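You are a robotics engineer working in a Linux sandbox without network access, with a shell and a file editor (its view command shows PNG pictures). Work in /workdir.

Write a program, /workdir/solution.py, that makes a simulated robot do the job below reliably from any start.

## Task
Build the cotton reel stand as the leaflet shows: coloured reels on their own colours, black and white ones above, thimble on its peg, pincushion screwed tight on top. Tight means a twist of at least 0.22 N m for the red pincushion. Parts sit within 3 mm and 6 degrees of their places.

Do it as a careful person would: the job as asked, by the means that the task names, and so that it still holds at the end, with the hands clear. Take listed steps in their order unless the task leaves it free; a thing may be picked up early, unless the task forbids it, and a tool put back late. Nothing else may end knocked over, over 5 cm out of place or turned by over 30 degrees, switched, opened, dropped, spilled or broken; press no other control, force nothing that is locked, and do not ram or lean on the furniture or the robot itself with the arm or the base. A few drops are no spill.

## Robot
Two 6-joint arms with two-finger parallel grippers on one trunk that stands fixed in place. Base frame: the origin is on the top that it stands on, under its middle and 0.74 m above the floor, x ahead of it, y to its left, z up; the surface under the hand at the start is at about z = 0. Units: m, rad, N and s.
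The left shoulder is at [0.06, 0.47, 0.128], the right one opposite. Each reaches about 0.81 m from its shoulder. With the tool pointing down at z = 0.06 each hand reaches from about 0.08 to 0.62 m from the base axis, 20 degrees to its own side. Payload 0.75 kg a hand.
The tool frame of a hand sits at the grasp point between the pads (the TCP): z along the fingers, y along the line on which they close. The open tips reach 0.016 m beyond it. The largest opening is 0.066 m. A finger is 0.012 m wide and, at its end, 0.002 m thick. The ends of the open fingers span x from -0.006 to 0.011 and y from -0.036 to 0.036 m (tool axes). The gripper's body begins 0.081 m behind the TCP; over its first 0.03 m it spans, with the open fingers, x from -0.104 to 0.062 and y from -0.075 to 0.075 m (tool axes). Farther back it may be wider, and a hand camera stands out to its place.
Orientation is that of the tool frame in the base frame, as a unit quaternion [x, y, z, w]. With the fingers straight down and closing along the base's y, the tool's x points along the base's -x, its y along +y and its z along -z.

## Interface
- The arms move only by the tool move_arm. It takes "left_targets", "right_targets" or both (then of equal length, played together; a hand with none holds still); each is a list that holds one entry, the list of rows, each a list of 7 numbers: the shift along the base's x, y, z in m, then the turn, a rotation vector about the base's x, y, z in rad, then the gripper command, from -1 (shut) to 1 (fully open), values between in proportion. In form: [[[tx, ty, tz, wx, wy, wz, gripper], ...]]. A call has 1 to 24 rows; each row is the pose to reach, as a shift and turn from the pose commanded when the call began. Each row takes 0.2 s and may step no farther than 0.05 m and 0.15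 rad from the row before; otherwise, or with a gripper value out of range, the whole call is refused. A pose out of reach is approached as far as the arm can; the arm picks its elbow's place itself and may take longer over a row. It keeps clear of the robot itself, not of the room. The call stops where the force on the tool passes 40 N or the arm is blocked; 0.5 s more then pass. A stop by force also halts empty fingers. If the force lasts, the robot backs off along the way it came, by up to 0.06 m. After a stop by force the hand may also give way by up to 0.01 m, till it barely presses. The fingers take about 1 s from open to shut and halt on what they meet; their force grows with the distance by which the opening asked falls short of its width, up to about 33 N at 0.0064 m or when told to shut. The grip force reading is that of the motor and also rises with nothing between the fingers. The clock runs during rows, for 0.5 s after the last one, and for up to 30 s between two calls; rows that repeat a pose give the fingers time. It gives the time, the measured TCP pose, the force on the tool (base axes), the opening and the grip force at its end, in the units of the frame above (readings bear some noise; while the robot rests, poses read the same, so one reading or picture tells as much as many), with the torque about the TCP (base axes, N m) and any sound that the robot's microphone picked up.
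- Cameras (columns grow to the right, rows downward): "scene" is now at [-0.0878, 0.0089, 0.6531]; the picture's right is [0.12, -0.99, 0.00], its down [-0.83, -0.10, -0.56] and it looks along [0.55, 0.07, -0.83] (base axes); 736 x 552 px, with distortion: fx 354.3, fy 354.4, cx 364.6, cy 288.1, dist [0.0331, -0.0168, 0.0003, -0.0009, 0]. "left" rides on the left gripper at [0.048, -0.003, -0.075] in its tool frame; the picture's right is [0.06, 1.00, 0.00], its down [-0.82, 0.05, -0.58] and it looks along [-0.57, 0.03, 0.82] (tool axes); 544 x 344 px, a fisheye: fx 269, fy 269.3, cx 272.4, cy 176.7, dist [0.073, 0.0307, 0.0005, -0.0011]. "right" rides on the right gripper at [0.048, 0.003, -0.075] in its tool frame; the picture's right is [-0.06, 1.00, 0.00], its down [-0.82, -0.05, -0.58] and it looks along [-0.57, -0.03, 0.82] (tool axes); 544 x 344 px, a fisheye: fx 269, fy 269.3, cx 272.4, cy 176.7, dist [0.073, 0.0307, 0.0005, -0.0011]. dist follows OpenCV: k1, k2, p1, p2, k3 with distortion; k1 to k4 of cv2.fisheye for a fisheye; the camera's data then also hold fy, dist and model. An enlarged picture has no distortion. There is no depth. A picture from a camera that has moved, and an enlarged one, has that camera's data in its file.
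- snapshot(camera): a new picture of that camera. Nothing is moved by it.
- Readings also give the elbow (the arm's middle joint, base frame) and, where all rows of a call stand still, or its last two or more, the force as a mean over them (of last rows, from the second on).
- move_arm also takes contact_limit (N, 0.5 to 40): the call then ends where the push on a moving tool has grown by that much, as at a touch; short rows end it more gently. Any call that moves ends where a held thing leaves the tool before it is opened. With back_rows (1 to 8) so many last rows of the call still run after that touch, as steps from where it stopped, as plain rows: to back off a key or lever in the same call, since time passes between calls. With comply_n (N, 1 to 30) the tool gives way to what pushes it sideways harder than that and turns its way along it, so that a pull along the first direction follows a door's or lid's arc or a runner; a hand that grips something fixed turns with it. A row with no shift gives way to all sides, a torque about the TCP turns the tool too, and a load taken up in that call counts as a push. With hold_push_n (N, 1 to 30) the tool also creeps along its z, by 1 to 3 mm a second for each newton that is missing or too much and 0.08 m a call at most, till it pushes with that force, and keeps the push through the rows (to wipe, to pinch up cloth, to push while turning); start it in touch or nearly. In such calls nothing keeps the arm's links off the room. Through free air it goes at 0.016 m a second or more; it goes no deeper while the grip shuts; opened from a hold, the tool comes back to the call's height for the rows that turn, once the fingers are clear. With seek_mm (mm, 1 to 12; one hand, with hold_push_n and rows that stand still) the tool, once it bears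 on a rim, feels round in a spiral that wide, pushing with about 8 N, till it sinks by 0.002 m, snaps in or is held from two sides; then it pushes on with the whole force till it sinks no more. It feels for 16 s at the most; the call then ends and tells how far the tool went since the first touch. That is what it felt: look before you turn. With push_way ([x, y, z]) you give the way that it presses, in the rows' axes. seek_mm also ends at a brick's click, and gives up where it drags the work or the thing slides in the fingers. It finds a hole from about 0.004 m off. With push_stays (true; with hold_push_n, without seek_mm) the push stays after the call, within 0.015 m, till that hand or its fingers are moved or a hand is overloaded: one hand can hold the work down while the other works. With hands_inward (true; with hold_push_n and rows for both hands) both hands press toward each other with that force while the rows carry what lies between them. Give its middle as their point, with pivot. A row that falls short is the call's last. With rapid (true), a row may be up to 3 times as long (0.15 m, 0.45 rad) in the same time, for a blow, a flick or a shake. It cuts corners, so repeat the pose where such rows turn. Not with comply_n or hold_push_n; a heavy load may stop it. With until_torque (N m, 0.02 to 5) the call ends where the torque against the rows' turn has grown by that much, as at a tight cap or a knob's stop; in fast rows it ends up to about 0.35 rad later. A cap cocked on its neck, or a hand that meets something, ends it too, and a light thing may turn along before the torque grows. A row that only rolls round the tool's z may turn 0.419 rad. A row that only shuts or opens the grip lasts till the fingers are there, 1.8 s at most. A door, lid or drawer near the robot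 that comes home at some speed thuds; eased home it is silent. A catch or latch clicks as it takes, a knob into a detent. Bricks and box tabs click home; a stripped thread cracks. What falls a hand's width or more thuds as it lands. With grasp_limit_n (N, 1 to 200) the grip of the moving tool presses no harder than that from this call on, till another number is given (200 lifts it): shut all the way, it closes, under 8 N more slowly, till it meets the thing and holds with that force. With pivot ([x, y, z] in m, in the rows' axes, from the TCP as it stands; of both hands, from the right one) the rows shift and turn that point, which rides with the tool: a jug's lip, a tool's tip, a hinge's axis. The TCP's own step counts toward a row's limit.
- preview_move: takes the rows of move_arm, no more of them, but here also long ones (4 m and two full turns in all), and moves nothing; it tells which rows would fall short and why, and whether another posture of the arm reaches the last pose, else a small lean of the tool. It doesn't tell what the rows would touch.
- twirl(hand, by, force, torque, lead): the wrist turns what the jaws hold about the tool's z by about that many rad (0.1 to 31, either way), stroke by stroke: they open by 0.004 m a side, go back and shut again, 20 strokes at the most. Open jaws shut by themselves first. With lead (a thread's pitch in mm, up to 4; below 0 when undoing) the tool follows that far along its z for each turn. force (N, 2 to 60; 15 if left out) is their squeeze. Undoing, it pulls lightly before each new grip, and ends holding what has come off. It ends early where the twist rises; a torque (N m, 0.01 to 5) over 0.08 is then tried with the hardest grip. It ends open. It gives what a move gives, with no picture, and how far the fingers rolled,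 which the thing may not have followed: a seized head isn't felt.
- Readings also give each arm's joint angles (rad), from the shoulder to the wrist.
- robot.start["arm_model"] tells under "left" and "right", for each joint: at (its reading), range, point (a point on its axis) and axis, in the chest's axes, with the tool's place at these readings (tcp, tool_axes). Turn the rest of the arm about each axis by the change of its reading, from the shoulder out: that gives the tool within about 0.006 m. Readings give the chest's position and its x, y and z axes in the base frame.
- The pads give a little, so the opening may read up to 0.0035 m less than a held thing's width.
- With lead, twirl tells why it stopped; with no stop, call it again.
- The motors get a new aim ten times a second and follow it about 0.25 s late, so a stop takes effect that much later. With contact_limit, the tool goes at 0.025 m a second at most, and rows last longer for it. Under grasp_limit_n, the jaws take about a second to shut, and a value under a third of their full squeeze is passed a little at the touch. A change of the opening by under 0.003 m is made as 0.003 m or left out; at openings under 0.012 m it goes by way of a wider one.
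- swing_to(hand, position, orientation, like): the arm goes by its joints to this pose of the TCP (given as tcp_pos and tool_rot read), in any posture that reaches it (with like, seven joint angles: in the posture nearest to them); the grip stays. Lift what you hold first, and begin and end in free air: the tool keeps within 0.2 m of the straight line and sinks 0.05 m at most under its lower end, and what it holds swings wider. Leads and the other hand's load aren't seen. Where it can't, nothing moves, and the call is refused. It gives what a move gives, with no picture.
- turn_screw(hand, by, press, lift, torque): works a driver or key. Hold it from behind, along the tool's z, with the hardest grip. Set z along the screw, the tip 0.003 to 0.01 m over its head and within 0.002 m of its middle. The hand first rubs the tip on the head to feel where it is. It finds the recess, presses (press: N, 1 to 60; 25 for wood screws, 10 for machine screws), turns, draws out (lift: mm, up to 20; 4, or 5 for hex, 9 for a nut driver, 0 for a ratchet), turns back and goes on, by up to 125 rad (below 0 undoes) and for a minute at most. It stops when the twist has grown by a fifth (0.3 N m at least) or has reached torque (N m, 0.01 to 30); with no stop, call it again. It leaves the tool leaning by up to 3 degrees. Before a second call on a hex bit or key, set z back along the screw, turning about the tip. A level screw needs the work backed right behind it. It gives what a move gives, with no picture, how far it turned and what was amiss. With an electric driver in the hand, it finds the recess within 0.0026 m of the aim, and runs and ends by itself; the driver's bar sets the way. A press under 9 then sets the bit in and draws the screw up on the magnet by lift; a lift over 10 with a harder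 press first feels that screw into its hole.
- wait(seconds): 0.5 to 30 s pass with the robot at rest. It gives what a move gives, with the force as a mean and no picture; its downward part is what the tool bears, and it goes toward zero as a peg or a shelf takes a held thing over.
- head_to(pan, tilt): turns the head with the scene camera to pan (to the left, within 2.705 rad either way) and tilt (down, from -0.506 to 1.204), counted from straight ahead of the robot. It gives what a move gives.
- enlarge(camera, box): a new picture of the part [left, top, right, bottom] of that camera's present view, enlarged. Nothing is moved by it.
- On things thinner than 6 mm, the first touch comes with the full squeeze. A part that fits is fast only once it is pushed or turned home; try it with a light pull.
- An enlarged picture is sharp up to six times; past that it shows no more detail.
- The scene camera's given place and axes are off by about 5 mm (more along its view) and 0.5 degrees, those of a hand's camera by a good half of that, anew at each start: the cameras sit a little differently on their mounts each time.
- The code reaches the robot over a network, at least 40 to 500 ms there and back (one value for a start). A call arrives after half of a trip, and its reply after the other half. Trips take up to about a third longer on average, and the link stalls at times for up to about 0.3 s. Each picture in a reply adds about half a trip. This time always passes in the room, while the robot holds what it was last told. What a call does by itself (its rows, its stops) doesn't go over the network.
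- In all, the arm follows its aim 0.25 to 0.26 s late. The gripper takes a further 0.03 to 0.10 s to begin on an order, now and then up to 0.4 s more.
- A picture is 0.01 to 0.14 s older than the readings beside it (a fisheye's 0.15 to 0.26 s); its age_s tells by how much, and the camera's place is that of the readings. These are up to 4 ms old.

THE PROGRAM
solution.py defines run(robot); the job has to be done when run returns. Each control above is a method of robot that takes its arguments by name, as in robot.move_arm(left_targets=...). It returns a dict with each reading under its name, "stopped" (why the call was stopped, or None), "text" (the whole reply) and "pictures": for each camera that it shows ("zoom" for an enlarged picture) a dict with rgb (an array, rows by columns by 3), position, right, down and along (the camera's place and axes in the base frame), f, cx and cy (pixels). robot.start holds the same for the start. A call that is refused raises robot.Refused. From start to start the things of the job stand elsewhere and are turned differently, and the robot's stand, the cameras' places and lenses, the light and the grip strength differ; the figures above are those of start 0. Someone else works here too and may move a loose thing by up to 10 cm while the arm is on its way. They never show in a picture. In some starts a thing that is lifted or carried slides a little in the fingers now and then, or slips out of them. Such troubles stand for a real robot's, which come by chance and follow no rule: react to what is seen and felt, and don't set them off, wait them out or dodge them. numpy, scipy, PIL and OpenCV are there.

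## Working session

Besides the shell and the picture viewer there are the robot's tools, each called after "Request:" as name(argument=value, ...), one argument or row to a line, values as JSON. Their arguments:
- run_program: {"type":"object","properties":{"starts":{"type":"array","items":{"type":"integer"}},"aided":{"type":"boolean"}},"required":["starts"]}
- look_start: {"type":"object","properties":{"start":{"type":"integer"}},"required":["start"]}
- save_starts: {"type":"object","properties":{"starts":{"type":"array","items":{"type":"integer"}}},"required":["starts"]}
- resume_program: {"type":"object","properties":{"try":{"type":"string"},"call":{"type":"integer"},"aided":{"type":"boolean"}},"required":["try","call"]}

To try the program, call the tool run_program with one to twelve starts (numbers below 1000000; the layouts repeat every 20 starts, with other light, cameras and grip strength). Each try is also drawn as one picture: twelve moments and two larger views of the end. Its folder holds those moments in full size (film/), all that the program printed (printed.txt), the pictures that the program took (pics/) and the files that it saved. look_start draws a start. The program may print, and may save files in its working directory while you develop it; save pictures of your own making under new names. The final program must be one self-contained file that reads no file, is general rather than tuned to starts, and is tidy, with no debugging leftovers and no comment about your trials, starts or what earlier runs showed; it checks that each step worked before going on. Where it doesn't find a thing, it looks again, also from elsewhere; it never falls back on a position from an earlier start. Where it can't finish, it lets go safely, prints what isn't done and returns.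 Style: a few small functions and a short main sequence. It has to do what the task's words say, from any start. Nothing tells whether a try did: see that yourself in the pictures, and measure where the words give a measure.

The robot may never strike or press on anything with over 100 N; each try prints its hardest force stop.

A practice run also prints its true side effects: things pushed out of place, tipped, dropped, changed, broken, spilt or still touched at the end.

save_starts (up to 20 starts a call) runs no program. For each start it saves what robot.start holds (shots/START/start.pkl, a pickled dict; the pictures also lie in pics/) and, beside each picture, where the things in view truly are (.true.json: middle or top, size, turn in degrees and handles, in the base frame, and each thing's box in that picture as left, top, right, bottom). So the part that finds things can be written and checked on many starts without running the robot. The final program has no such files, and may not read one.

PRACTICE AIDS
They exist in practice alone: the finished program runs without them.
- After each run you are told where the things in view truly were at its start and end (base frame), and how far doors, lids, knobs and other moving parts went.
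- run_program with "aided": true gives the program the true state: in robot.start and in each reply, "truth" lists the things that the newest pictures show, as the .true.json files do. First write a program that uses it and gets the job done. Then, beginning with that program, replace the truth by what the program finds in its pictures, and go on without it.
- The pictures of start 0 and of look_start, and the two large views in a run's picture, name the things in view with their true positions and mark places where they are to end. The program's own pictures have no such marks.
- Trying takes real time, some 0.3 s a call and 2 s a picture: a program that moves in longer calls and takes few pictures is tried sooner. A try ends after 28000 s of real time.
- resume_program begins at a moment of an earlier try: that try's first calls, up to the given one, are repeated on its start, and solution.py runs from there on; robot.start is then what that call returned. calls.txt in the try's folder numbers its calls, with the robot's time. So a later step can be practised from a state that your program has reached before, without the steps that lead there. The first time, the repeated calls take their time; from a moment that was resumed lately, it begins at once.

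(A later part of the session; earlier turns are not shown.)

```bash
cd /workdir; ls -la . dev runs shots | head -100; wc -l dev/*.py
```

```text
.:
total 40
drwxr-xr-x  7 agent agent 4096 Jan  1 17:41 .
drwxr-xr-x 22 root  root  4096 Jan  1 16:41 ..
drwxr-xr-x  2 agent agent 4096 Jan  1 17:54 dev
drwxr-xr-x  2 agent agent 4096 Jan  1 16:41 pics
drwxr-xr-x  9 agent agent 4096 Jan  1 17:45 runs
drwxr-xr-x 22 agent agent 4096 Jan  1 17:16 shots
-rw-r--r--  1 agent agent 4477 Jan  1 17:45 solution.py
drwxr-xr-x  3 agent agent 4096 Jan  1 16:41 start0

dev:
total 88
drwxr-xr-x 2 agent agent  4096 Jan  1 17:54 .
drwxr-xr-x 7 agent agent  4096 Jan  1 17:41 ..
-rw-r--r-- 1 agent agent  2582 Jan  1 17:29 base0.py
-rw-r--r-- 1 agent agent  3559 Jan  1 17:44 cal1.py
-rw-r--r-- 1 agent agent  1046 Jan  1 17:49 cal2.py
-rw-r--r-- 1 agent agent   757 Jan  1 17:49 cal3.py
-rw-r--r-- 1 agent agent  2317 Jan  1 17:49 cal4.py
-rw-r--r-- 1 agent agent  1493 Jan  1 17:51 cal5.py
-rw-r--r-- 1 agent agent  2372 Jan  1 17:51 cal6.py
-rw-r--r-- 1 agent agent  5236 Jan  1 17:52 cal7.py
-rw-r--r-- 1 agent agent  1725 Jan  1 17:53 cal8.py
-rw-r--r-- 1 agent agent  1152 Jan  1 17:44 dbg.py
-rw-r--r-- 1 agent agent  3847 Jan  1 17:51 kin.py
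-rw-r--r-- 1 agent agent   726 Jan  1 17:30 mont.py
-rw-r--r-- 1 agent agent  8448 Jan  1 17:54 parts.py
-rw-r--r-- 1 agent agent  1455 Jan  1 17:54 t_spots.py
-rw-r--r-- 1 agent agent 10916 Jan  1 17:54 vis.py

runs:
total 36
drwxr-xr-x 9 agent agent 4096 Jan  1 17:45 .
drwxr-xr-x 7 agent agent 4096 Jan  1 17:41 ..
drwxr-xr-x 4 agent agent 4096 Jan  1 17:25 002_start7
drwxr-xr-x 4 agent agent 4096 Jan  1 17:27 003_start7
drwxr-xr-x 4 agent agent 4096 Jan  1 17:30 004_start7
drwxr-xr-x 4 agent agent 4096 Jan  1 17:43 005_start7
drwxr-xr-x 4 agent agent 4096 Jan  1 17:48 006_start10
drwxr-xr-x 4 agent agent 4096 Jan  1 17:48 006_start3
drwxr-xr-x 4 agent agent 4096 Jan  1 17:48 006_start7

shots:
total 88
drwxr-xr-x 22 agent agent 4096 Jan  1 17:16 .
drwxr-xr-x  7 agent agent 4096 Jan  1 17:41 ..
drwxr-xr-x  3 agent agent 4096 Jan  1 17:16 0
drwxr-xr-x  3 agent agent 4096 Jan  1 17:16 1
drwxr-xr-x  3 agent agent 4096 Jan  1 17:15 10
drwxr-xr-x  3 agent agent 4096 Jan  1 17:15 11
drwxr-xr-x  3 agent agent 4096 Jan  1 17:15 12
drwxr-xr-x  3 agent agent 4096 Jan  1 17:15 13
drwxr-xr-x  3 agent agent 4096 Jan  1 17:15 14
drwxr-xr-x  3 agent agent 4096 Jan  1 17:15 15
drwxr-xr-x  3 agent agent 4096 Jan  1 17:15 16
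drwxr-xr-x  3 agent agent 4096 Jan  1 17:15 17
drwxr-xr-x  3 agent agent 4096 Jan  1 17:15 18
drwxr-xr-x  3 agent agent 4096 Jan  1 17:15 19
drwxr-xr-x  3 agent agent 4096 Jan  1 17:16 2
drwxr-xr-x  3 agent agent 4096 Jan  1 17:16 3
drwxr-xr-x  3 agent agent 4096 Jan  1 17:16 4
drwxr-xr-x  3 agent agent 4096 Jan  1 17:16 5
drwxr-xr-x  3 agent agent 4096 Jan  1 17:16 6
drwxr-xr-x  3 agent agent 4096 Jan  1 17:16 7
drwxr-xr-x  3 agent agent 4096 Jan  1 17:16 8
drwxr-xr-x  3 agent agent 4096 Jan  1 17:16 9
   46 dev/base0.py
   57 dev/cal1.py
   21 dev/cal2.py
   16 dev/cal3.py
   35 dev/cal4.py
   27 dev/cal5.py
   33 dev/cal6.py
   68 dev/cal7.py
   22 dev/cal8.py
   19 dev/dbg.py
   85 dev/kin.py
   14 dev/mont.py
  184 dev/parts.py
   18 dev/t_spots.py
  229 dev/vis.py
  874 total
```

```bash
cd /workdir; cat dev/vis.py
```

```text
import cv2
import numpy as np
from scipy.spatial.transform import Rotation

UP = np.array([0.0, 0.0, 1.0])


# ---------------------------------------------------------------- poses

def pose(position=(0, 0, 0), turn=(0, 0, 0)):
    """A 4x4 pose from a position and a rotation vector or matrix."""
    T = np.eye(4)
    T[:3, :3] = turn if np.ndim(turn) == 2 else cv2.Rodrigues(np.array(turn, float))[0]
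    T[:3, 3] = position
    return T


def inverse(T):
    return pose(-T[:3, :3].T @ T[:3, 3], T[:3, :3].T)


def apply(T, points):
    return np.asarray(points) @ T[:3, :3].T + T[:3, 3]


def nudged(T, twist):
    """T shifted by twist[:3] and turned about its own origin by twist[3:]."""
    return pose(T[:3, 3] + twist[:3], pose(turn=twist[3:])[:3, :3] @ T[:3, :3])


def gap(T, start):
    """The twist that nudges start into T."""
    turn = Rotation.from_matrix(T[:3, :3] @ start[:3, :3].T).as_rotvec()
    return np.r_[T[:3, 3] - start[:3, 3], turn]


def unit(v):
    return v / (np.linalg.norm(v, axis=-1, keepdims=True) + 1e-12)


# ---------------------------------------------------------------- pictures

class View:
    """A picture and its camera; eye is the camera's pose, which may be corrected later."""

    def __init__(self, picture):
        self.data = picture
        axes = np.array([picture['right'], picture['down'], picture['along']], float).T
        self.read = pose(picture['position'], Rotation.from_matrix(axes).as_matrix())
        self.eye = self.read.copy()
        self.rgb = cv2.GaussianBlur(picture['rgb'].astype(np.float32), (0, 0), 0.8)
        self.size = np.array(self.rgb.shape[1::-1])
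        self.covers = []

    def pixels(self, points):
        d, local = self.data, apply(inverse(self.eye), points)
        xy = local[..., :2] / np.maximum(local[..., 2:], 1e-3)
        r = np.linalg.norm(xy, axis=-1, keepdims=True) + 1e-9
        if d.get('model') == 'fisheye':
            a = np.arctan(r)
            xy = xy / r * a * np.polyval([*d['dist'][::-1], 1], a * a)
        elif d.get('model') == 'radial':
            xy = xy * np.polyval([*d['dist'][1::-1], 1], np.minimum(r * r, 2))
        return xy * [d['f'], d.get('fy', d['f'])] + [d['cx'] - 0.5, d['cy'] - 0.5]

    def colours(self, pixels):
        flat = pixels.reshape(len(pixels), -1, 2).astype(np.float32)
        found = cv2.remap(self.rgb, flat, None, cv2.INTER_LINEAR, borderMode=cv2.BORDER_REPLICATE)
        return found.reshape(pixels.shape[:-1] + (3,))

    def shows(self, pixels):
        inside = ((pixels > 3) & (pixels < self.size - 4)).all(axis=-1)
        for hull in self.covers:
            edge = np.roll(hull, -1, axis=0) - hull
            offset = pixels[..., None, :] - hull
            inside &= (edge[:, 0] * offset[..., 1] < edge[:, 1] * offset[..., 0]).any(axis=-1)
        return inside


def tone(rgb):
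    """Log colour with the brightness played down, so that steps hardly depend on the light."""
    level = np.log(np.asarray(rgb, np.float32) + 12)
    return 1.5 * level - 1.1 * level.mean(axis=-1, keepdims=True)


# ---------------------------------------------------------------- shapes

class Shape:
    """Edges to look for (with the colours inside and outside of each) and cylinders that hide things."""

    def __init__(self):
        self.edges, self.sides, self.solids = [], [], []

    def add(self, points, inward, inside, outside):
        step = np.zeros(3) if outside is None else unit(tone(inside) - tone(outside))
        along = unit(np.gradient(points, axis=0))
        self.edges.append(np.hstack(np.broadcast_arrays(points, along, inward, step)))

    def ring(self, r, z, inside=None, outside=None, at=(0, 0), count=36):
        angle = np.arange(-1, count + 1) * 2 * np.pi / count
        out = np.c_[np.cos(angle), np.sin(angle), 0 * angle]
        self.add(r * out + [*at, z], -out, inside, outside)
        self.edges[-1] = self.edges[-1][1:-1]

    def line(self, start, end, inward, inside=None, outside=None, count=8):
        self.add(np.linspace(start, end, count), np.array(inward, float), inside, outside)

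    def side(self, low, high, inside=None, outside=None, at=(0, 0), count=8):
        """The outline of a cone between (radius, height) low and high."""
        step = np.zeros(3) if outside is None else unit(tone(inside) - tone(outside))
        slope = (high[0] - low[0]) / (high[1] - low[1])
        self.sides += [[*at, r, z, slope, sign, *step] for r, z in np.linspace(low, high, count) for sign in (-1, 1)]

    def solid(self, r, low, high, at=(0, 0)):
        self.solids.append([*at, r, low, high])

    def outline(self, eye):
        """Rows of point, tangent, inward direction and colour step, as seen from eye."""
        rows = list(self.edges)
        if self.sides:
            table = np.array(self.sides)
            x, y, r, z, slope, sign = table[:, :6].T
            touch = (r - slope * (z - eye[2])) / np.hypot(eye[0] - x, eye[1] - y)
            angle = np.arctan2(eye[1] - y, eye[0] - x) + sign * np.arccos(np.clip(touch, -1, 1))
            out = np.c_[np.cos(angle), np.sin(angle), 0 * angle]
            rows.append(np.c_[np.c_[x, y, z] + r[:, None] * out, unit(UP + slope[:, None] * out), -out, table[:, 6:]])
        return np.vstack(rows)

    def hides(self, points, eye, swell=0.0):
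        if not self.solids:
            return np.zeros(len(points), bool)
        x, y, r, low, high = np.array(self.solids).T[..., None]
        way = eye - points
        dx, dy = points[:, 0] - x, points[:, 1] - y
        ends = np.sort([(low - swell - points[:, 2]) / way[:, 2], (high + swell - points[:, 2]) / way[:, 2]], axis=0)
        t = np.clip(-(dx * way[:, 0] + dy * way[:, 1]) / (way[:, 0] ** 2 + way[:, 1] ** 2 + 1e-12),
                    np.maximum(ends[0], 0), ends[1])
        crossed = np.hypot(dx + t * way[:, 0], dy + t * way[:, 1]) < r + swell
        return (crossed & (ends[1] > 0) & (ends[0] < 1)).any(axis=0)


# ---------------------------------------------------------------- fitting shapes to pictures

def visible_edges(view, shape, T, blockers=()):
    """Points, pixels, outward normals and colour steps of the edges that the view can show."""
    eye = apply(inverse(T), view.eye[:3, 3])
    rows = shape.outline(eye)
    points = apply(T, rows[:, :3])
    pixels = view.pixels(points)
    keep = view.shows(pixels) & ~shape.hides(rows[:, :3], eye, -0.0002)
    for other, place in blockers:
        back = inverse(place)
        keep &= ~other.hides(apply(back, points), apply(back, view.eye[:3, 3]), 0.001)
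    along = unit(view.pixels(apply(T, rows[:, :3] + 1e-4 * rows[:, 3:6])) - pixels)
    normals = along[:, ::-1] * [1, -1]
    inward = view.pixels(apply(T, rows[:, :3] + 1e-4 * rows[:, 6:9])) - pixels
    normals *= np.where((normals * inward).sum(axis=1) > 0, -1, 1)[:, None]
    return points[keep], pixels[keep], normals[keep], rows[keep, 9:], keep


def edge_match(inner, outer, steps):
    """0 to 1: how much a pair of tones looks like the edge that is looked for."""
    change = inner - outer
    size = np.linalg.norm(change, axis=-1) + 1e-6
    agree = np.where(steps.any(axis=-1), (change * steps).sum(axis=-1) / size, 0.6)
    return size ** 2 / (size ** 2 + 0.12 ** 2) * np.clip(0.25 + 0.9 * agree, 0, 1) ** 1.5


def edge_offsets(view, pixels, normals, steps, spread):
    """For each edge point, how far along its normal the likeliest edge lies, and how good that is."""
    reach = int(2.5 * spread) + 3
    s = np.arange(-reach, reach + 1)
    strip = view.colours(pixels[:, None] + s[:, None] * normals[:, None])
    tones = tone(strip)
    slope = np.linalg.norm(strip[:, 2:] - strip[:, :-2], axis=-1)
    before, here, after = slope[:, :-2], slope[:, 1:-1], slope[:, 2:]
    good = edge_match(tones[:, :-4], tones[:, 4:], steps[:, None]) * ((here >= before) & (here > after))
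    good *= 0.6 + 0.4 * here / (here.max(axis=1, keepdims=True) + 1e-6)
    place = s[2:-2] + 0.5 * (before - after) / np.minimum(before - 2 * here + after, -1e-6)
    best = np.arange(len(good)), np.argmax(good * np.exp(-0.5 * (s[2:-2] / spread) ** 2), axis=1)
    return np.where(good[best] > 0, place[best], 0), good[best]


def refine(view, shape, T, prior, weight, blockers=(), spreads=(5, 4, 3, 2.5, 2, 1.5, 1.5, 1.5)):
    """Pull pose T onto the picture's edges. Gives the pose, its score and the edges' information matrix."""
    score, information = 0.0, np.zeros((6, 6))
    for spread in spreads:
        points, pixels, normals, steps, _ = visible_edges(view, shape, T, blockers)
        if len(points) < 12:
            return T, 0.0, np.zeros((6, 6))
        offsets, good = edge_offsets(view, pixels, normals, steps, spread)
        moved = view.pixels(points[:, None] + 1e-5 * np.eye(3)) - pixels[:, None]
        pull = (moved * normals[:, None]).sum(axis=-1) / 1e-5
        J = np.c_[pull, np.cross(points - T[:3, 3], pull)]
        twist = np.zeros(6)
        for _ in range(3):
            w = good / (1 + ((offsets - J @ twist) / (0.6 * spread)) ** 2) ** 2 / spread ** 2
            information = J.T @ (J * w[:, None])
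            twist = np.linalg.solve(information + weight, J.T @ (w * offsets) + weight @ gap(prior, T))
        T = nudged(T, twist)
        score = np.sum(good * np.exp(-0.5 * ((offsets - J @ twist) / 1.2) ** 2)) / (len(good) + 10)
    return T, score, information


def coarse_shifts(view, shape, T, reach, blockers=(), count=3):
    """The few shifts of the whole outline, within reach pixels, that match the picture best."""
    _, pixels, normals, steps, _ = visible_edges(view, shape, T, blockers)
    if len(pixels) < 12:
        return []
    some = slice(None, None, len(pixels) // 130 + 1)
    pixels, normals, steps = pixels[some, None], normals[some, None], steps[some, None]
    stride = max(1.5, reach / 20)
    line = np.arange(-reach, reach + stride, stride)
    shifts = np.stack(np.meshgrid(line, line), axis=-1).reshape(-1, 2)
    inner, outer = (tone(view.colours(pixels + shifts + k * (1 + stride) * normals)) for k in (-1, 1))
    scores = edge_match(inner, outer, steps).mean(axis=0).reshape(len(line), -1).astype(np.float32)
    peaks = np.flatnonzero(scores == cv2.dilate(scores, np.ones((5, 5))))
    return shifts[peaks[np.argsort(-scores.ravel()[peaks])[:count]]]


def locate(view, shape, prior, spread, reach, blockers=()):
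    """Find a shape near its expected pose. spread: the prior's deviations; reach: search radius in metres."""
    weight = np.diag(1 / np.square(spread))
    middle = apply(prior, shape.outline(np.ones(3))[:, :3].mean(axis=0))
    scale = apply(inverse(view.eye), middle)[2] / view.data['f']
    starts = [np.zeros(2), *coarse_shifts(view, shape, prior, reach / scale, blockers)]
    fits = [refine(view, shape, nudged(prior, np.r_[view.eye[:3, :2] @ s * scale, 0, 0, 0]), prior, weight, blockers)
            for s in starts]
    return max(fits, key=lambda fit: fit[1])
```

```bash
cd /workdir; cat dev/kin.py dev/parts.py dev/dbg.py dev/base0.py dev/t_spots.py
```

```text
from vis import *

JOINTS = [0, 1, 3, 4, 5, 6]


def cross_matrix(v):
    return np.array([[0, -v[2], v[1]], [v[2], 0, -v[0]], [-v[1], v[0], 0]])


class Chain:
    """An arm's kinematics, from the robot's own model."""

    def __init__(self, start, hand):
        model, chest = start['arm_model'][hand], np.array(start['chest position'])
        self.home = np.array(model['at'])[JOINTS]
        self.limits = np.array(model['range'])[JOINTS]
        self.points = np.array(model['point'])[JOINTS] + chest
        self.axes = unit(np.array(model['axis'])[JOINTS])
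        self.tool = pose(model['tcp'] + chest, Rotation.from_matrix(np.transpose(model['tool_axes'])).as_matrix())

    def links(self, q):
        """The tool's pose, and each joint's place and axis."""
        R, shift, points, axes = np.eye(3), np.zeros(3), np.zeros((6, 3)), np.zeros((6, 3))
        for j, angle in enumerate(q - self.home):
            points[j], axes[j] = R @ self.points[j] + shift, R @ self.axes[j]
            R = R @ cv2.Rodrigues(self.axes[j] * angle)[0]
            shift = points[j] - R @ self.points[j]
        return pose(shift, R) @ self.tool, points, axes

    def forward(self, q):
        return self.links(q)[0]

    def jacobian(self, q, about=None):
        T, points, axes = self.links(q)
        return np.c_[np.cross(axes, (T[:3, 3] if about is None else about) - points), axes].T


class Calibration:
    """Kalman filter for the errors of a camera's mount and of the arm that carries it, if any."""

    def __init__(self, chain=None):
        self.chain = chain
        mount, joints, sag, base = [0.003] * 3 + [0.007] * 3, [0.02] * 3 + [0.05] * 3, [0.02] * 3, [0.008, 0.008, 0.001]
        self.cover = np.diag(np.square(mount + joints + sag + base if chain else [0.006] * 3 + [0.01] * 3))
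        self.state = np.zeros(len(self.cover))

    def sag_terms(self, q):
        """How the hand's weight bends the shoulder, elbow and wrist."""
        T = self.chain.forward(q)
        return np.diag(self.chain.jacobian(q, apply(T, [0, 0, -0.15]))[2])[:, [1, 2, 4]]

    def offsets(self, q):
        return self.state[6:12] + self.sag_terms(q) @ self.state[12:15]

    def correction(self, q):
        """Turns a pose as it is read into the true one."""
        return pose(self.state[15:]) @ self.chain.forward(q + self.offsets(q)) @ inverse(self.chain.forward(q))

    def eye(self, view):
        eye = view.read @ pose(self.state[:3], self.state[3:6])
        return self.correction(view.joints) @ eye if self.chain else eye

    def slopes(self, view, about):
        R, none = view.eye[:3, :3], np.zeros((3, 3))
        mount = np.block([[R, cross_matrix(view.eye[:3, 3] - about) @ R], [none, R]])
        if not self.chain:
            return mount
        J = self.chain.jacobian(view.joints + self.offsets(view.joints), about)
        return np.c_[mount, J, J @ self.sag_terms(view.joints), np.eye(6, 3)]

    def noise(self, view, about):
        lever = np.block([[np.eye(3), cross_matrix(view.eye[:3, 3] - about)], [np.zeros((3, 3)), np.eye(3)]])
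        return lever @ np.diag(np.square([0.0003] * 3 + [0.001] * 3)) @ lever.T

    def update(self, view, seen, known, information):
        """Take in that a thing known to be at one pose was seen at another."""
        found, before, about = known @ inverse(seen) @ view.eye, self.state, known[:3, 3]
        noise = np.linalg.inv(information + 1e-2 * np.eye(6)) + self.noise(view, about)
        for _ in range(3):
            H = self.slopes(view, about)
            gain = self.cover @ H.T @ np.linalg.inv(H @ self.cover @ H.T + noise)
            miss = gap(found @ inverse(view.eye) @ known, known)
            self.state = before + gain @ (miss + H @ (self.state - before))
            view.eye = self.eye(view)
        self.cover = self.cover - gain @ H @ self.cover
from kin import *


# ---------------------------------------------------------------- the kit

WOOD, RIM, PALE, PAPER = (165, 130, 85), (205, 165, 110), (215, 190, 135), (205, 200, 185)
MAHOGANY, CHERRY, HOLE, BRASS = (105, 58, 48), (155, 88, 48), (40, 22, 14), (120, 75, 25)
GOLD, SILVER, STEEL, CRIMSON, CUP = (225, 185, 80), (200, 200, 200), (135, 125, 118), (140, 30, 55), (95, 60, 30)
THREADS = {'yellow': (230, 195, 45), 'green': (65, 150, 55), 'teal': (45, 175, 165), 'blue': (45, 75, 175),
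           'purple': (125, 60, 165), 'pink': (230, 140, 170), 'red': (205, 35, 45), 'orange': (230, 125, 50),
           'white': (230, 228, 220), 'black': (45, 45, 45)}
SPOTS = {colour: 0.074 * np.array([np.cos(k * np.pi / 4), np.sin(k * np.pi / 4)])
         for k, colour in enumerate(list(THREADS)[:8])}
TIER_PEGS = [(0.026, 0.026), (-0.026, 0.026), (-0.026, -0.026), (0.026, -0.026)]
THIMBLE_PEG = (0, -0.12)
FOOT_TOP, PEG_TOP, ROD_TOP = 0.022, 0.054, 0.174


class Kind(Shape):
    """A sort of thing: its shape, its main colour and the height where that shows, and where it is gripped."""

    def __init__(self, name, colour, radius, height, grip=0.0, colour_height=None):
        super().__init__()
        self.name, self.colour, self.radius, self.height, self.grip = name, colour, radius, height, grip
        self.colour_height = height if colour_height is None else colour_height
        self.width, self.square = 2 * radius, False

    def extent(self, T):
        r = self.radius
        return apply(T, [[x, y, z] for x in (-r, r) for y in (-r, r) for z in (0, self.height)])


def make_foot():
    foot = Kind('foot', MAHOGANY, 0.1, PEG_TOP)
    for colour, at in SPOTS.items():
        foot.ring(0.0184, FOOT_TOP, THREADS[colour], MAHOGANY, at, 28)
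        foot.side((0.003, 0.025), (0.003, 0.046), at=at, count=4)
        foot.solid(0.003, 0, PEG_TOP - 0.002, at)
    foot.solid(0.098, 0, FOOT_TOP - 0.0005)
    foot.solid(0.0056, 0, 0.149)
    foot.solid(0.003, 0, ROD_TOP)
    foot.solid(0.024, 0, 0.02, THIMBLE_PEG)
    foot.solid(0.006, 0, 0.038, THIMBLE_PEG)
    return foot


def make_reel(colour):
    label = np.array(THREADS[colour])
    reel = Kind(colour + ' reel', label, 0.016, 0.042, 0.026)
    reel.ring(0.0138, 0.042, label, RIM)
    reel.ring(0.0158, 0.042, RIM, WOOD)
    reel.ring(0.0042, 0.042, RIM if colour == 'black' else HOLE, label, count=16)
    reel.ring(0.0158, 0.0388, RIM, 0.6 * label)
    reel.ring(0.015, 0.0032, 0.6 * label, RIM)
    reel.side((0.015, 0.007), (0.015, 0.034), 0.6 * label, WOOD, count=10)
    reel.solid(0.0158, 0.0388, 0.042)
    reel.solid(0.015, 0, 0.042)
    return reel


def make_pillar(name, height):
    pillar = Kind(name, MAHOGANY, 0.0135, height, height - 0.015, 0.7 * height)
    pillar.ring(0.00615, height, HOLE, MAHOGANY, count=24)
    pillar.ring(0.0134, height)
    pillar.ring(0.0134, 0, MAHOGANY, WOOD)
    for low, high in (((0.0134, 0.01), (0.0134, 0.09)), ((0.011, 0.3), (0.0131, 0.45)), ((0.0131, 0.47), (0.0131, 0.53)),
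                      ((0.0131, 0.55), (0.011, 0.7)), ((0.0134, 0.91), (0.0134, 0.99))):
        pillar.side(np.multiply(low, (1, height)), np.multiply(high, (1, height)), MAHOGANY, WOOD, count=4)
    for r, low, high in ((0.0134, 0, 0.1), (0.0105, 0, 1), (0.0128, 0.42, 0.58), (0.0134, 0.9, 1)):
        pillar.solid(r, low * height, high * height)
    return pillar


def make_tier():
    tier = Kind('tier', CHERRY, 0.056, 0.04, 0.02, 0.008)
    tier.width, tier.square = 0.027, True
    tier.ring(0.056, 0.004, CHERRY, WOOD, count=72)
    tier.ring(0.0133, 0.0237, count=30)
    tier.side((0.0134, 0.01), (0.0134, 0.022), count=5)
    tier.solid(0.0133, 0, 0.0237)
    tier.solid(0.0555, 0, 0.004)
    tier.solid(0.053, 0, 0.008)
    corners = np.c_[np.sign(TIER_PEGS) * 0.00426, np.full(4, 0.024)]
    for at, a, b in zip(TIER_PEGS, corners, np.roll(corners, 1, axis=0)):
        tier.line(0.85 * a + 0.15 * b, 0.15 * a + 0.85 * b, unit(-(a + b) * [1, 1, 0]), HOLE, CHERRY, 5)
        tier.side((0.003, 0.011), (0.003, 0.034), BRASS, CHERRY, at)
        tier.solid(0.003, 0, 0.038, at)
    return tier


def make_washer():
    washer = Kind('washer', GOLD, 0.017, 0.01, 0.009)
    washer.ring(0.0035, 0.01, HOLE, GOLD, count=24)
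    washer.ring(0.016, 0.01, count=48)
    washer.ring(0.017, 0.001, BRASS, WOOD)
    washer.solid(0.017, 0.001, 0.009)
    return washer


def make_thimble():
    thimble = Kind('thimble', STEEL, 0.0095, 0.024, 0.014, 0.018)
    thimble.ring(0.006, 0.024, SILVER, STEEL)
    thimble.side((0.009, 0.005), (0.0082, 0.018), STEEL, WOOD, count=4)
    thimble.solid(0.0085, 0, 0.02)
    thimble.solid(0.006, 0, 0.024)
    return thimble


def make_cushion():
    cushion = Kind('pincushion', CRIMSON, 0.024, 0.042, 0.016, 0.03)
    cushion.ring(0.024, 0.02, CRIMSON, CUP, count=48)
    cushion.ring(0.024, 0.009, CUP, WOOD)
    cushion.side((0.024, 0.011), (0.024, 0.018), CUP, WOOD, count=3)
    angles = np.linspace(0.1, 1.2, 10)
    dome = np.c_[0.024 * np.cos(angles), 0.02 + 0.022 * np.sin(angles)]
    for low, high in zip(dome, dome[1:]):
        cushion.side(low, (low + high) / 2, CRIMSON, WOOD, count=2)
        cushion.solid(high[0] - 0.001, 0.02, high[1])
    cushion.solid(0.024, 0.009, 0.02)
    cushion.solid(0.012, 0, 0.01)
    return cushion


def make_leaflet():
    leaflet = Kind('leaflet', PAPER, 0.1, 0.26, colour_height=0.13)
    corners = np.array([[-0.076, 0.211, 0.003], [-0.076, -0.211, 0.003], [0.076, -0.211, 0.264], [0.076, 0.211, 0.264]])
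    for a, b in zip(corners, np.roll(corners, 1, axis=0)):
        leaflet.line(a, b, unit(corners.mean(axis=0) - (a + b) / 2), PAPER, (95, 100, 55), 30)
    for z in np.arange(0.03, 0.28, 0.035):
        for y in np.linspace(-0.18, 0.18, 10):
            leaflet.solid(0.04, 0, z, (0.58 * z - 0.05, y))
    return leaflet


FOOT, LEAFLET, TIER, WASHER = make_foot(), make_leaflet(), make_tier(), make_washer()
THIMBLE, CUSHION = make_thimble(), make_cushion()
LONG_PILLAR, SHORT_PILLAR = make_pillar('long pillar', 0.068), make_pillar('short pillar', 0.04)
REELS = {colour: make_reel(colour) for colour in THREADS}
KIT = [TIER, CUSHION, *REELS.values(), REELS['white'], REELS['black'], LONG_PILLAR, SHORT_PILLAR, WASHER, THIMBLE]


# ---------------------------------------------------------------- finding things by their colours

GRID_STEP = 0.003
GRID = np.stack(np.meshgrid(np.arange(-0.15, 0.85, GRID_STEP), np.arange(-0.7, 0.7, GRID_STEP), indexing='ij'), axis=-1)


def tones_from_above(view, height):
    """The picture laid out on a level plane, in tones that give the table its usual colour; NaN where unseen."""
    pixels = view.pixels(np.dstack([GRID, np.full(GRID.shape[:2], height)]))
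    tones, shown = tone(view.colours(pixels)), view.shows(pixels)
    table = shown & (np.linalg.norm(tones - tone(WOOD), axis=-1) < 0.6)
    if table.any():
        tones += tone(WOOD) - np.median(tones[table], axis=0)
    return np.where(shown[..., None], tones, np.nan)


def likeness(tones, colour):
    """0 to 1: how much nearer each tone is to this colour than the table is."""
    table = np.sum((tone(WOOD) - tone(colour)) ** 2)
    far = np.sum((tones - tone(colour)) ** 2, axis=-1) / min(0.35 * table, 0.3)
    return np.nan_to_num(np.exp(-far)).astype(np.float32)


def colour_spots(view, kind):
    """Upright poses at which the kind's colour shows, the likeliest first."""
    like, size = likeness(tones_from_above(view, kind.colour_height), kind.colour), kind.radius / GRID_STEP
    like = cv2.GaussianBlur(like, (0, 0), 0.5 * size) - cv2.GaussianBlur(like, (0, 0), 1.5 * size)
    peaks = np.argwhere((like == cv2.dilate(like, np.ones((9, 9)))) & (like > 0.02))
    return [pose([*GRID[i, j], 0]) for i, j in sorted(peaks, key=lambda p: -like[p[0], p[1]])]


def foot_guess(view):
    """The pose at which the foot's ring of colours matches best."""
    tones = tones_from_above(view, FOOT_TOP)
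    likes = {colour: cv2.GaussianBlur(likeness(tones, THREADS[colour]), (0, 0), 3) for colour in SPOTS}
    best, guess = -1, None
    for angle in np.radians(np.arange(0, 360, 6)):
        turn = pose(turn=UP * angle)[:2, :2]
        total = sum(np.roll(likes[colour], np.round(-turn @ at / GRID_STEP).astype(int), (0, 1))
                    for colour, at in SPOTS.items())
        if total.max() > best:
            best, guess = total.max(), pose([*GRID.reshape(-1, 2)[total.argmax()], 0], UP * angle)
    return guess
import sys;sys.path.insert(0,'/workdir/dev')
import pickle,glob,json,cv2,numpy as np
from mont import mont
np.set_printoptions(precision=4,suppress=True,linewidth=200)
def draw(V,view,items,k=1,crop=None):
    im=np.ascontiguousarray(view.data['rgb'][:,:,::-1]);im=cv2.resize(im,None,fx=k,fy=k,interpolation=cv2.INTER_CUBIC);allp=[]
    for it in items:
        shape,T=it[:2];bl=it[2] if len(it)>2 else ()
        P,px,n,st,_=V.visible_edges(view,shape,T,bl)
        if not len(px): continue
        off,good=V.edge_offsets(view,px,n,st,1.5);allp.append(px)
        for p,o,g in zip(px,off,good):
            c=(0,255,0) if g>.3 and abs(o)<1.2 else (255,0,255) if g>.3 else (255,120,0)
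            cv2.circle(im,tuple(np.round(((p+.5)*k-.5)*16).astype(int)),22,c,-1,cv2.LINE_AA,4)
    for h in view.covers: cv2.polylines(im,[np.round(np.clip(h,-5000,5000)*k).astype(np.int32)],True,(0,255,255))
    if crop and allp:
        p=np.vstack(allp)*k;c=(p.min(0)+p.max(0))/2;r=max((p.max(0)-p.min(0)).max()*.58,20)
        s=crop/(2*r);im=cv2.warpAffine(im,np.array([[s,0,crop/2-s*c[0]],[0,s,crop/2-s*c[1]]]),(crop,crop),flags=cv2.INTER_AREA)
    return im
import numpy as np, time, pickle
from scipy.spatial.transform import Rotation as Rot
np.set_printoptions(precision=4,suppress=True,linewidth=200)
DOWN=Rot.from_quat([0,1,0,0])
def ori(yaw=0,pitch=0):
    return Rot.from_euler('z',yaw,degrees=True)*Rot.from_euler('y',-pitch,degrees=True)*DOWN
class Arm:
    def __init__(s,robot,h):
        s.r=robot;s.h=h;s.last=robot.start;s.g=1.0
        s.p=np.array(robot.start[h+'_tcp_pos']);s.R=Rot.from_quat(robot.start[h+'_tool_rot'])
    def pos(s): return np.array(s.last[s.h+'_tcp_pos'])
    def rot(s): return Rot.from_quat(s.last[s.h+'_tool_rot'])
    def go(s,p=None,R=None,g=None,step=0.045,hold=0,**kw):
        p=s.p if p is None else np.array(p,float);R=s.R if R is None else R
        if g is not None: s.g=g
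        d=p-s.p;w=(R*s.R.inv()).as_rotvec()
        n=int(max(1,np.ceil(np.linalg.norm(d)/step),np.ceil(np.linalg.norm(w)/0.14)))
        if n+hold>24:
            s.go(s.p+d/2,Rot.from_rotvec(w/2)*s.R,step=step);return s.go(p,R,step=step,hold=hold,**kw)
        rows=[[*map(float,d*min(1,k/n)),*map(float,w*min(1,k/n)),s.g] for k in range(1,n+1+hold)]
        t=time.time()
        s.last=s.r.move_arm(**{s.h+'_targets':[rows]},**kw)
        s.p=p;s.R=R
        print(s.h,'cmd',p,'err mm',(s.pos()-p)*1e3,'deg',np.degrees((s.rot()*R.inv()).as_rotvec()),'F',s.last[s.h+'_force'],'w',s.last[s.h+'_gripper_width'],s.last['stopped'],'t',s.last['time_s'],'real %.1f'%(time.time()-t),list(s.last.get('pictures',{})))
        return s.last
class Kin:
    def __init__(s,start,h):
        m=start['arm_model'][h];k=[0,1,3,4,5,6]
        s.at=np.array(m['at'])[k];s.rng=np.array(m['range'])[k]
        c=np.array(start['chest position']);s.pt=np.array(m['point'])[k]+c
        s.ax=np.array(m['axis'])[k];s.ax/=np.linalg.norm(s.ax,axis=1)[:,None]
        s.tcp=np.array(m['tcp'])+c;s.R=Rot.from_matrix(np.array(m['tool_axes']).T).as_matrix()
    def fk(s,q):
        R=np.eye(3);t=np.zeros(3);P=[];A=[]
        for p,a,d in zip(s.pt,s.ax,q-s.at):
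            P.append(R@p+t);A.append(R@a)
            R=R@Rot.from_rotvec(a*d).as_matrix();t=P[-1]-R@p
        p=R@s.tcp+t;A=np.array(A)
        return p,R@s.R,np.hstack([np.cross(A,p-np.array(P)),A]).T
    def ik(s,p,R,q=None):
        q=s.at.copy() if q is None else q.copy()
        for i in range(60):
            p1,R1,J=s.fk(q);e=np.r_[p-p1,Rot.from_matrix(R@R1.T).as_rotvec()]
            if np.abs(e).max()<1e-6:break
            d=np.linalg.solve(J.T@J+1e-6*np.eye(6),J.T@e);q=np.clip(q+d*min(1,.3/np.abs(d).max()),s.rng[:,0],s.rng[:,1])
        return q,np.abs(e).max()
from dbg import *
from parts import *
import time
names={'round tier':TIER,'silver thimble':THIMBLE,'long turned pillar':LONG_PILLAR,**{c+' cotton reel':k for c,k in REELS.items()}}
ims=[]
for n in range(20):
    st=pickle.load(open(f'/workdir/shots/{n}/start.pkl','rb'));v=View(st['pictures']['scene']);tr=json.load(open(f'/workdir/shots/{n}/pics/000_scene.true.json'))['things']
    f=tr[0];y=np.radians(f['yaw']);F=pose(np.r_[np.array(f['centre'][:2])+.0195*np.array([-np.sin(y),np.cos(y)]),0],[0,0,y])
    t=time.time();G=foot_guess(v);T,s,I=locate(v,FOOT,G,[.01]*3+[.01,.01,.08],.01);g=gap(T,F)
    best=max((locate(v,LEAFLET,nudged(p,[0,0,0,0,0,a]),[.04,.04,.003,.005,.005,.15],.08) for p in colour_spots(v,LEAFLET)[:2] for a in (-.25,-.12,0,.12,.25)),key=lambda f:f[1])
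    L=best[0];out=''
    for name,k in names.items():
        sp=[p[:2,3] for p in colour_spots(v,k) if np.linalg.norm(p[:2,3]-F[:2,3])>.11 and not LEAFLET.hides(apply(inverse(L),p[:3,3]+[[0,0,k.colour_height]]),apply(inverse(L),v.eye[:3,3]))[0]]
        for q in tr:
            if q['name']==name:
                d=[np.linalg.norm(p-q['centre'][:2]) for p in sp];r=[i for i,x in enumerate(d) if x<.025]
                if not r or r[0]>(1 if name[:5] in('white','black','long ') else 0): out+=f" {name.split()[0]}:{r[0] if r else None}"
    print(n,'foot %.2f'%s,(g[:3]*1e3).round(),np.degrees(g[5]).round(1),'leaf %.2f'%best[1],L[:2,3].round(2),'%.1fs'%(time.time()-t),out)
```

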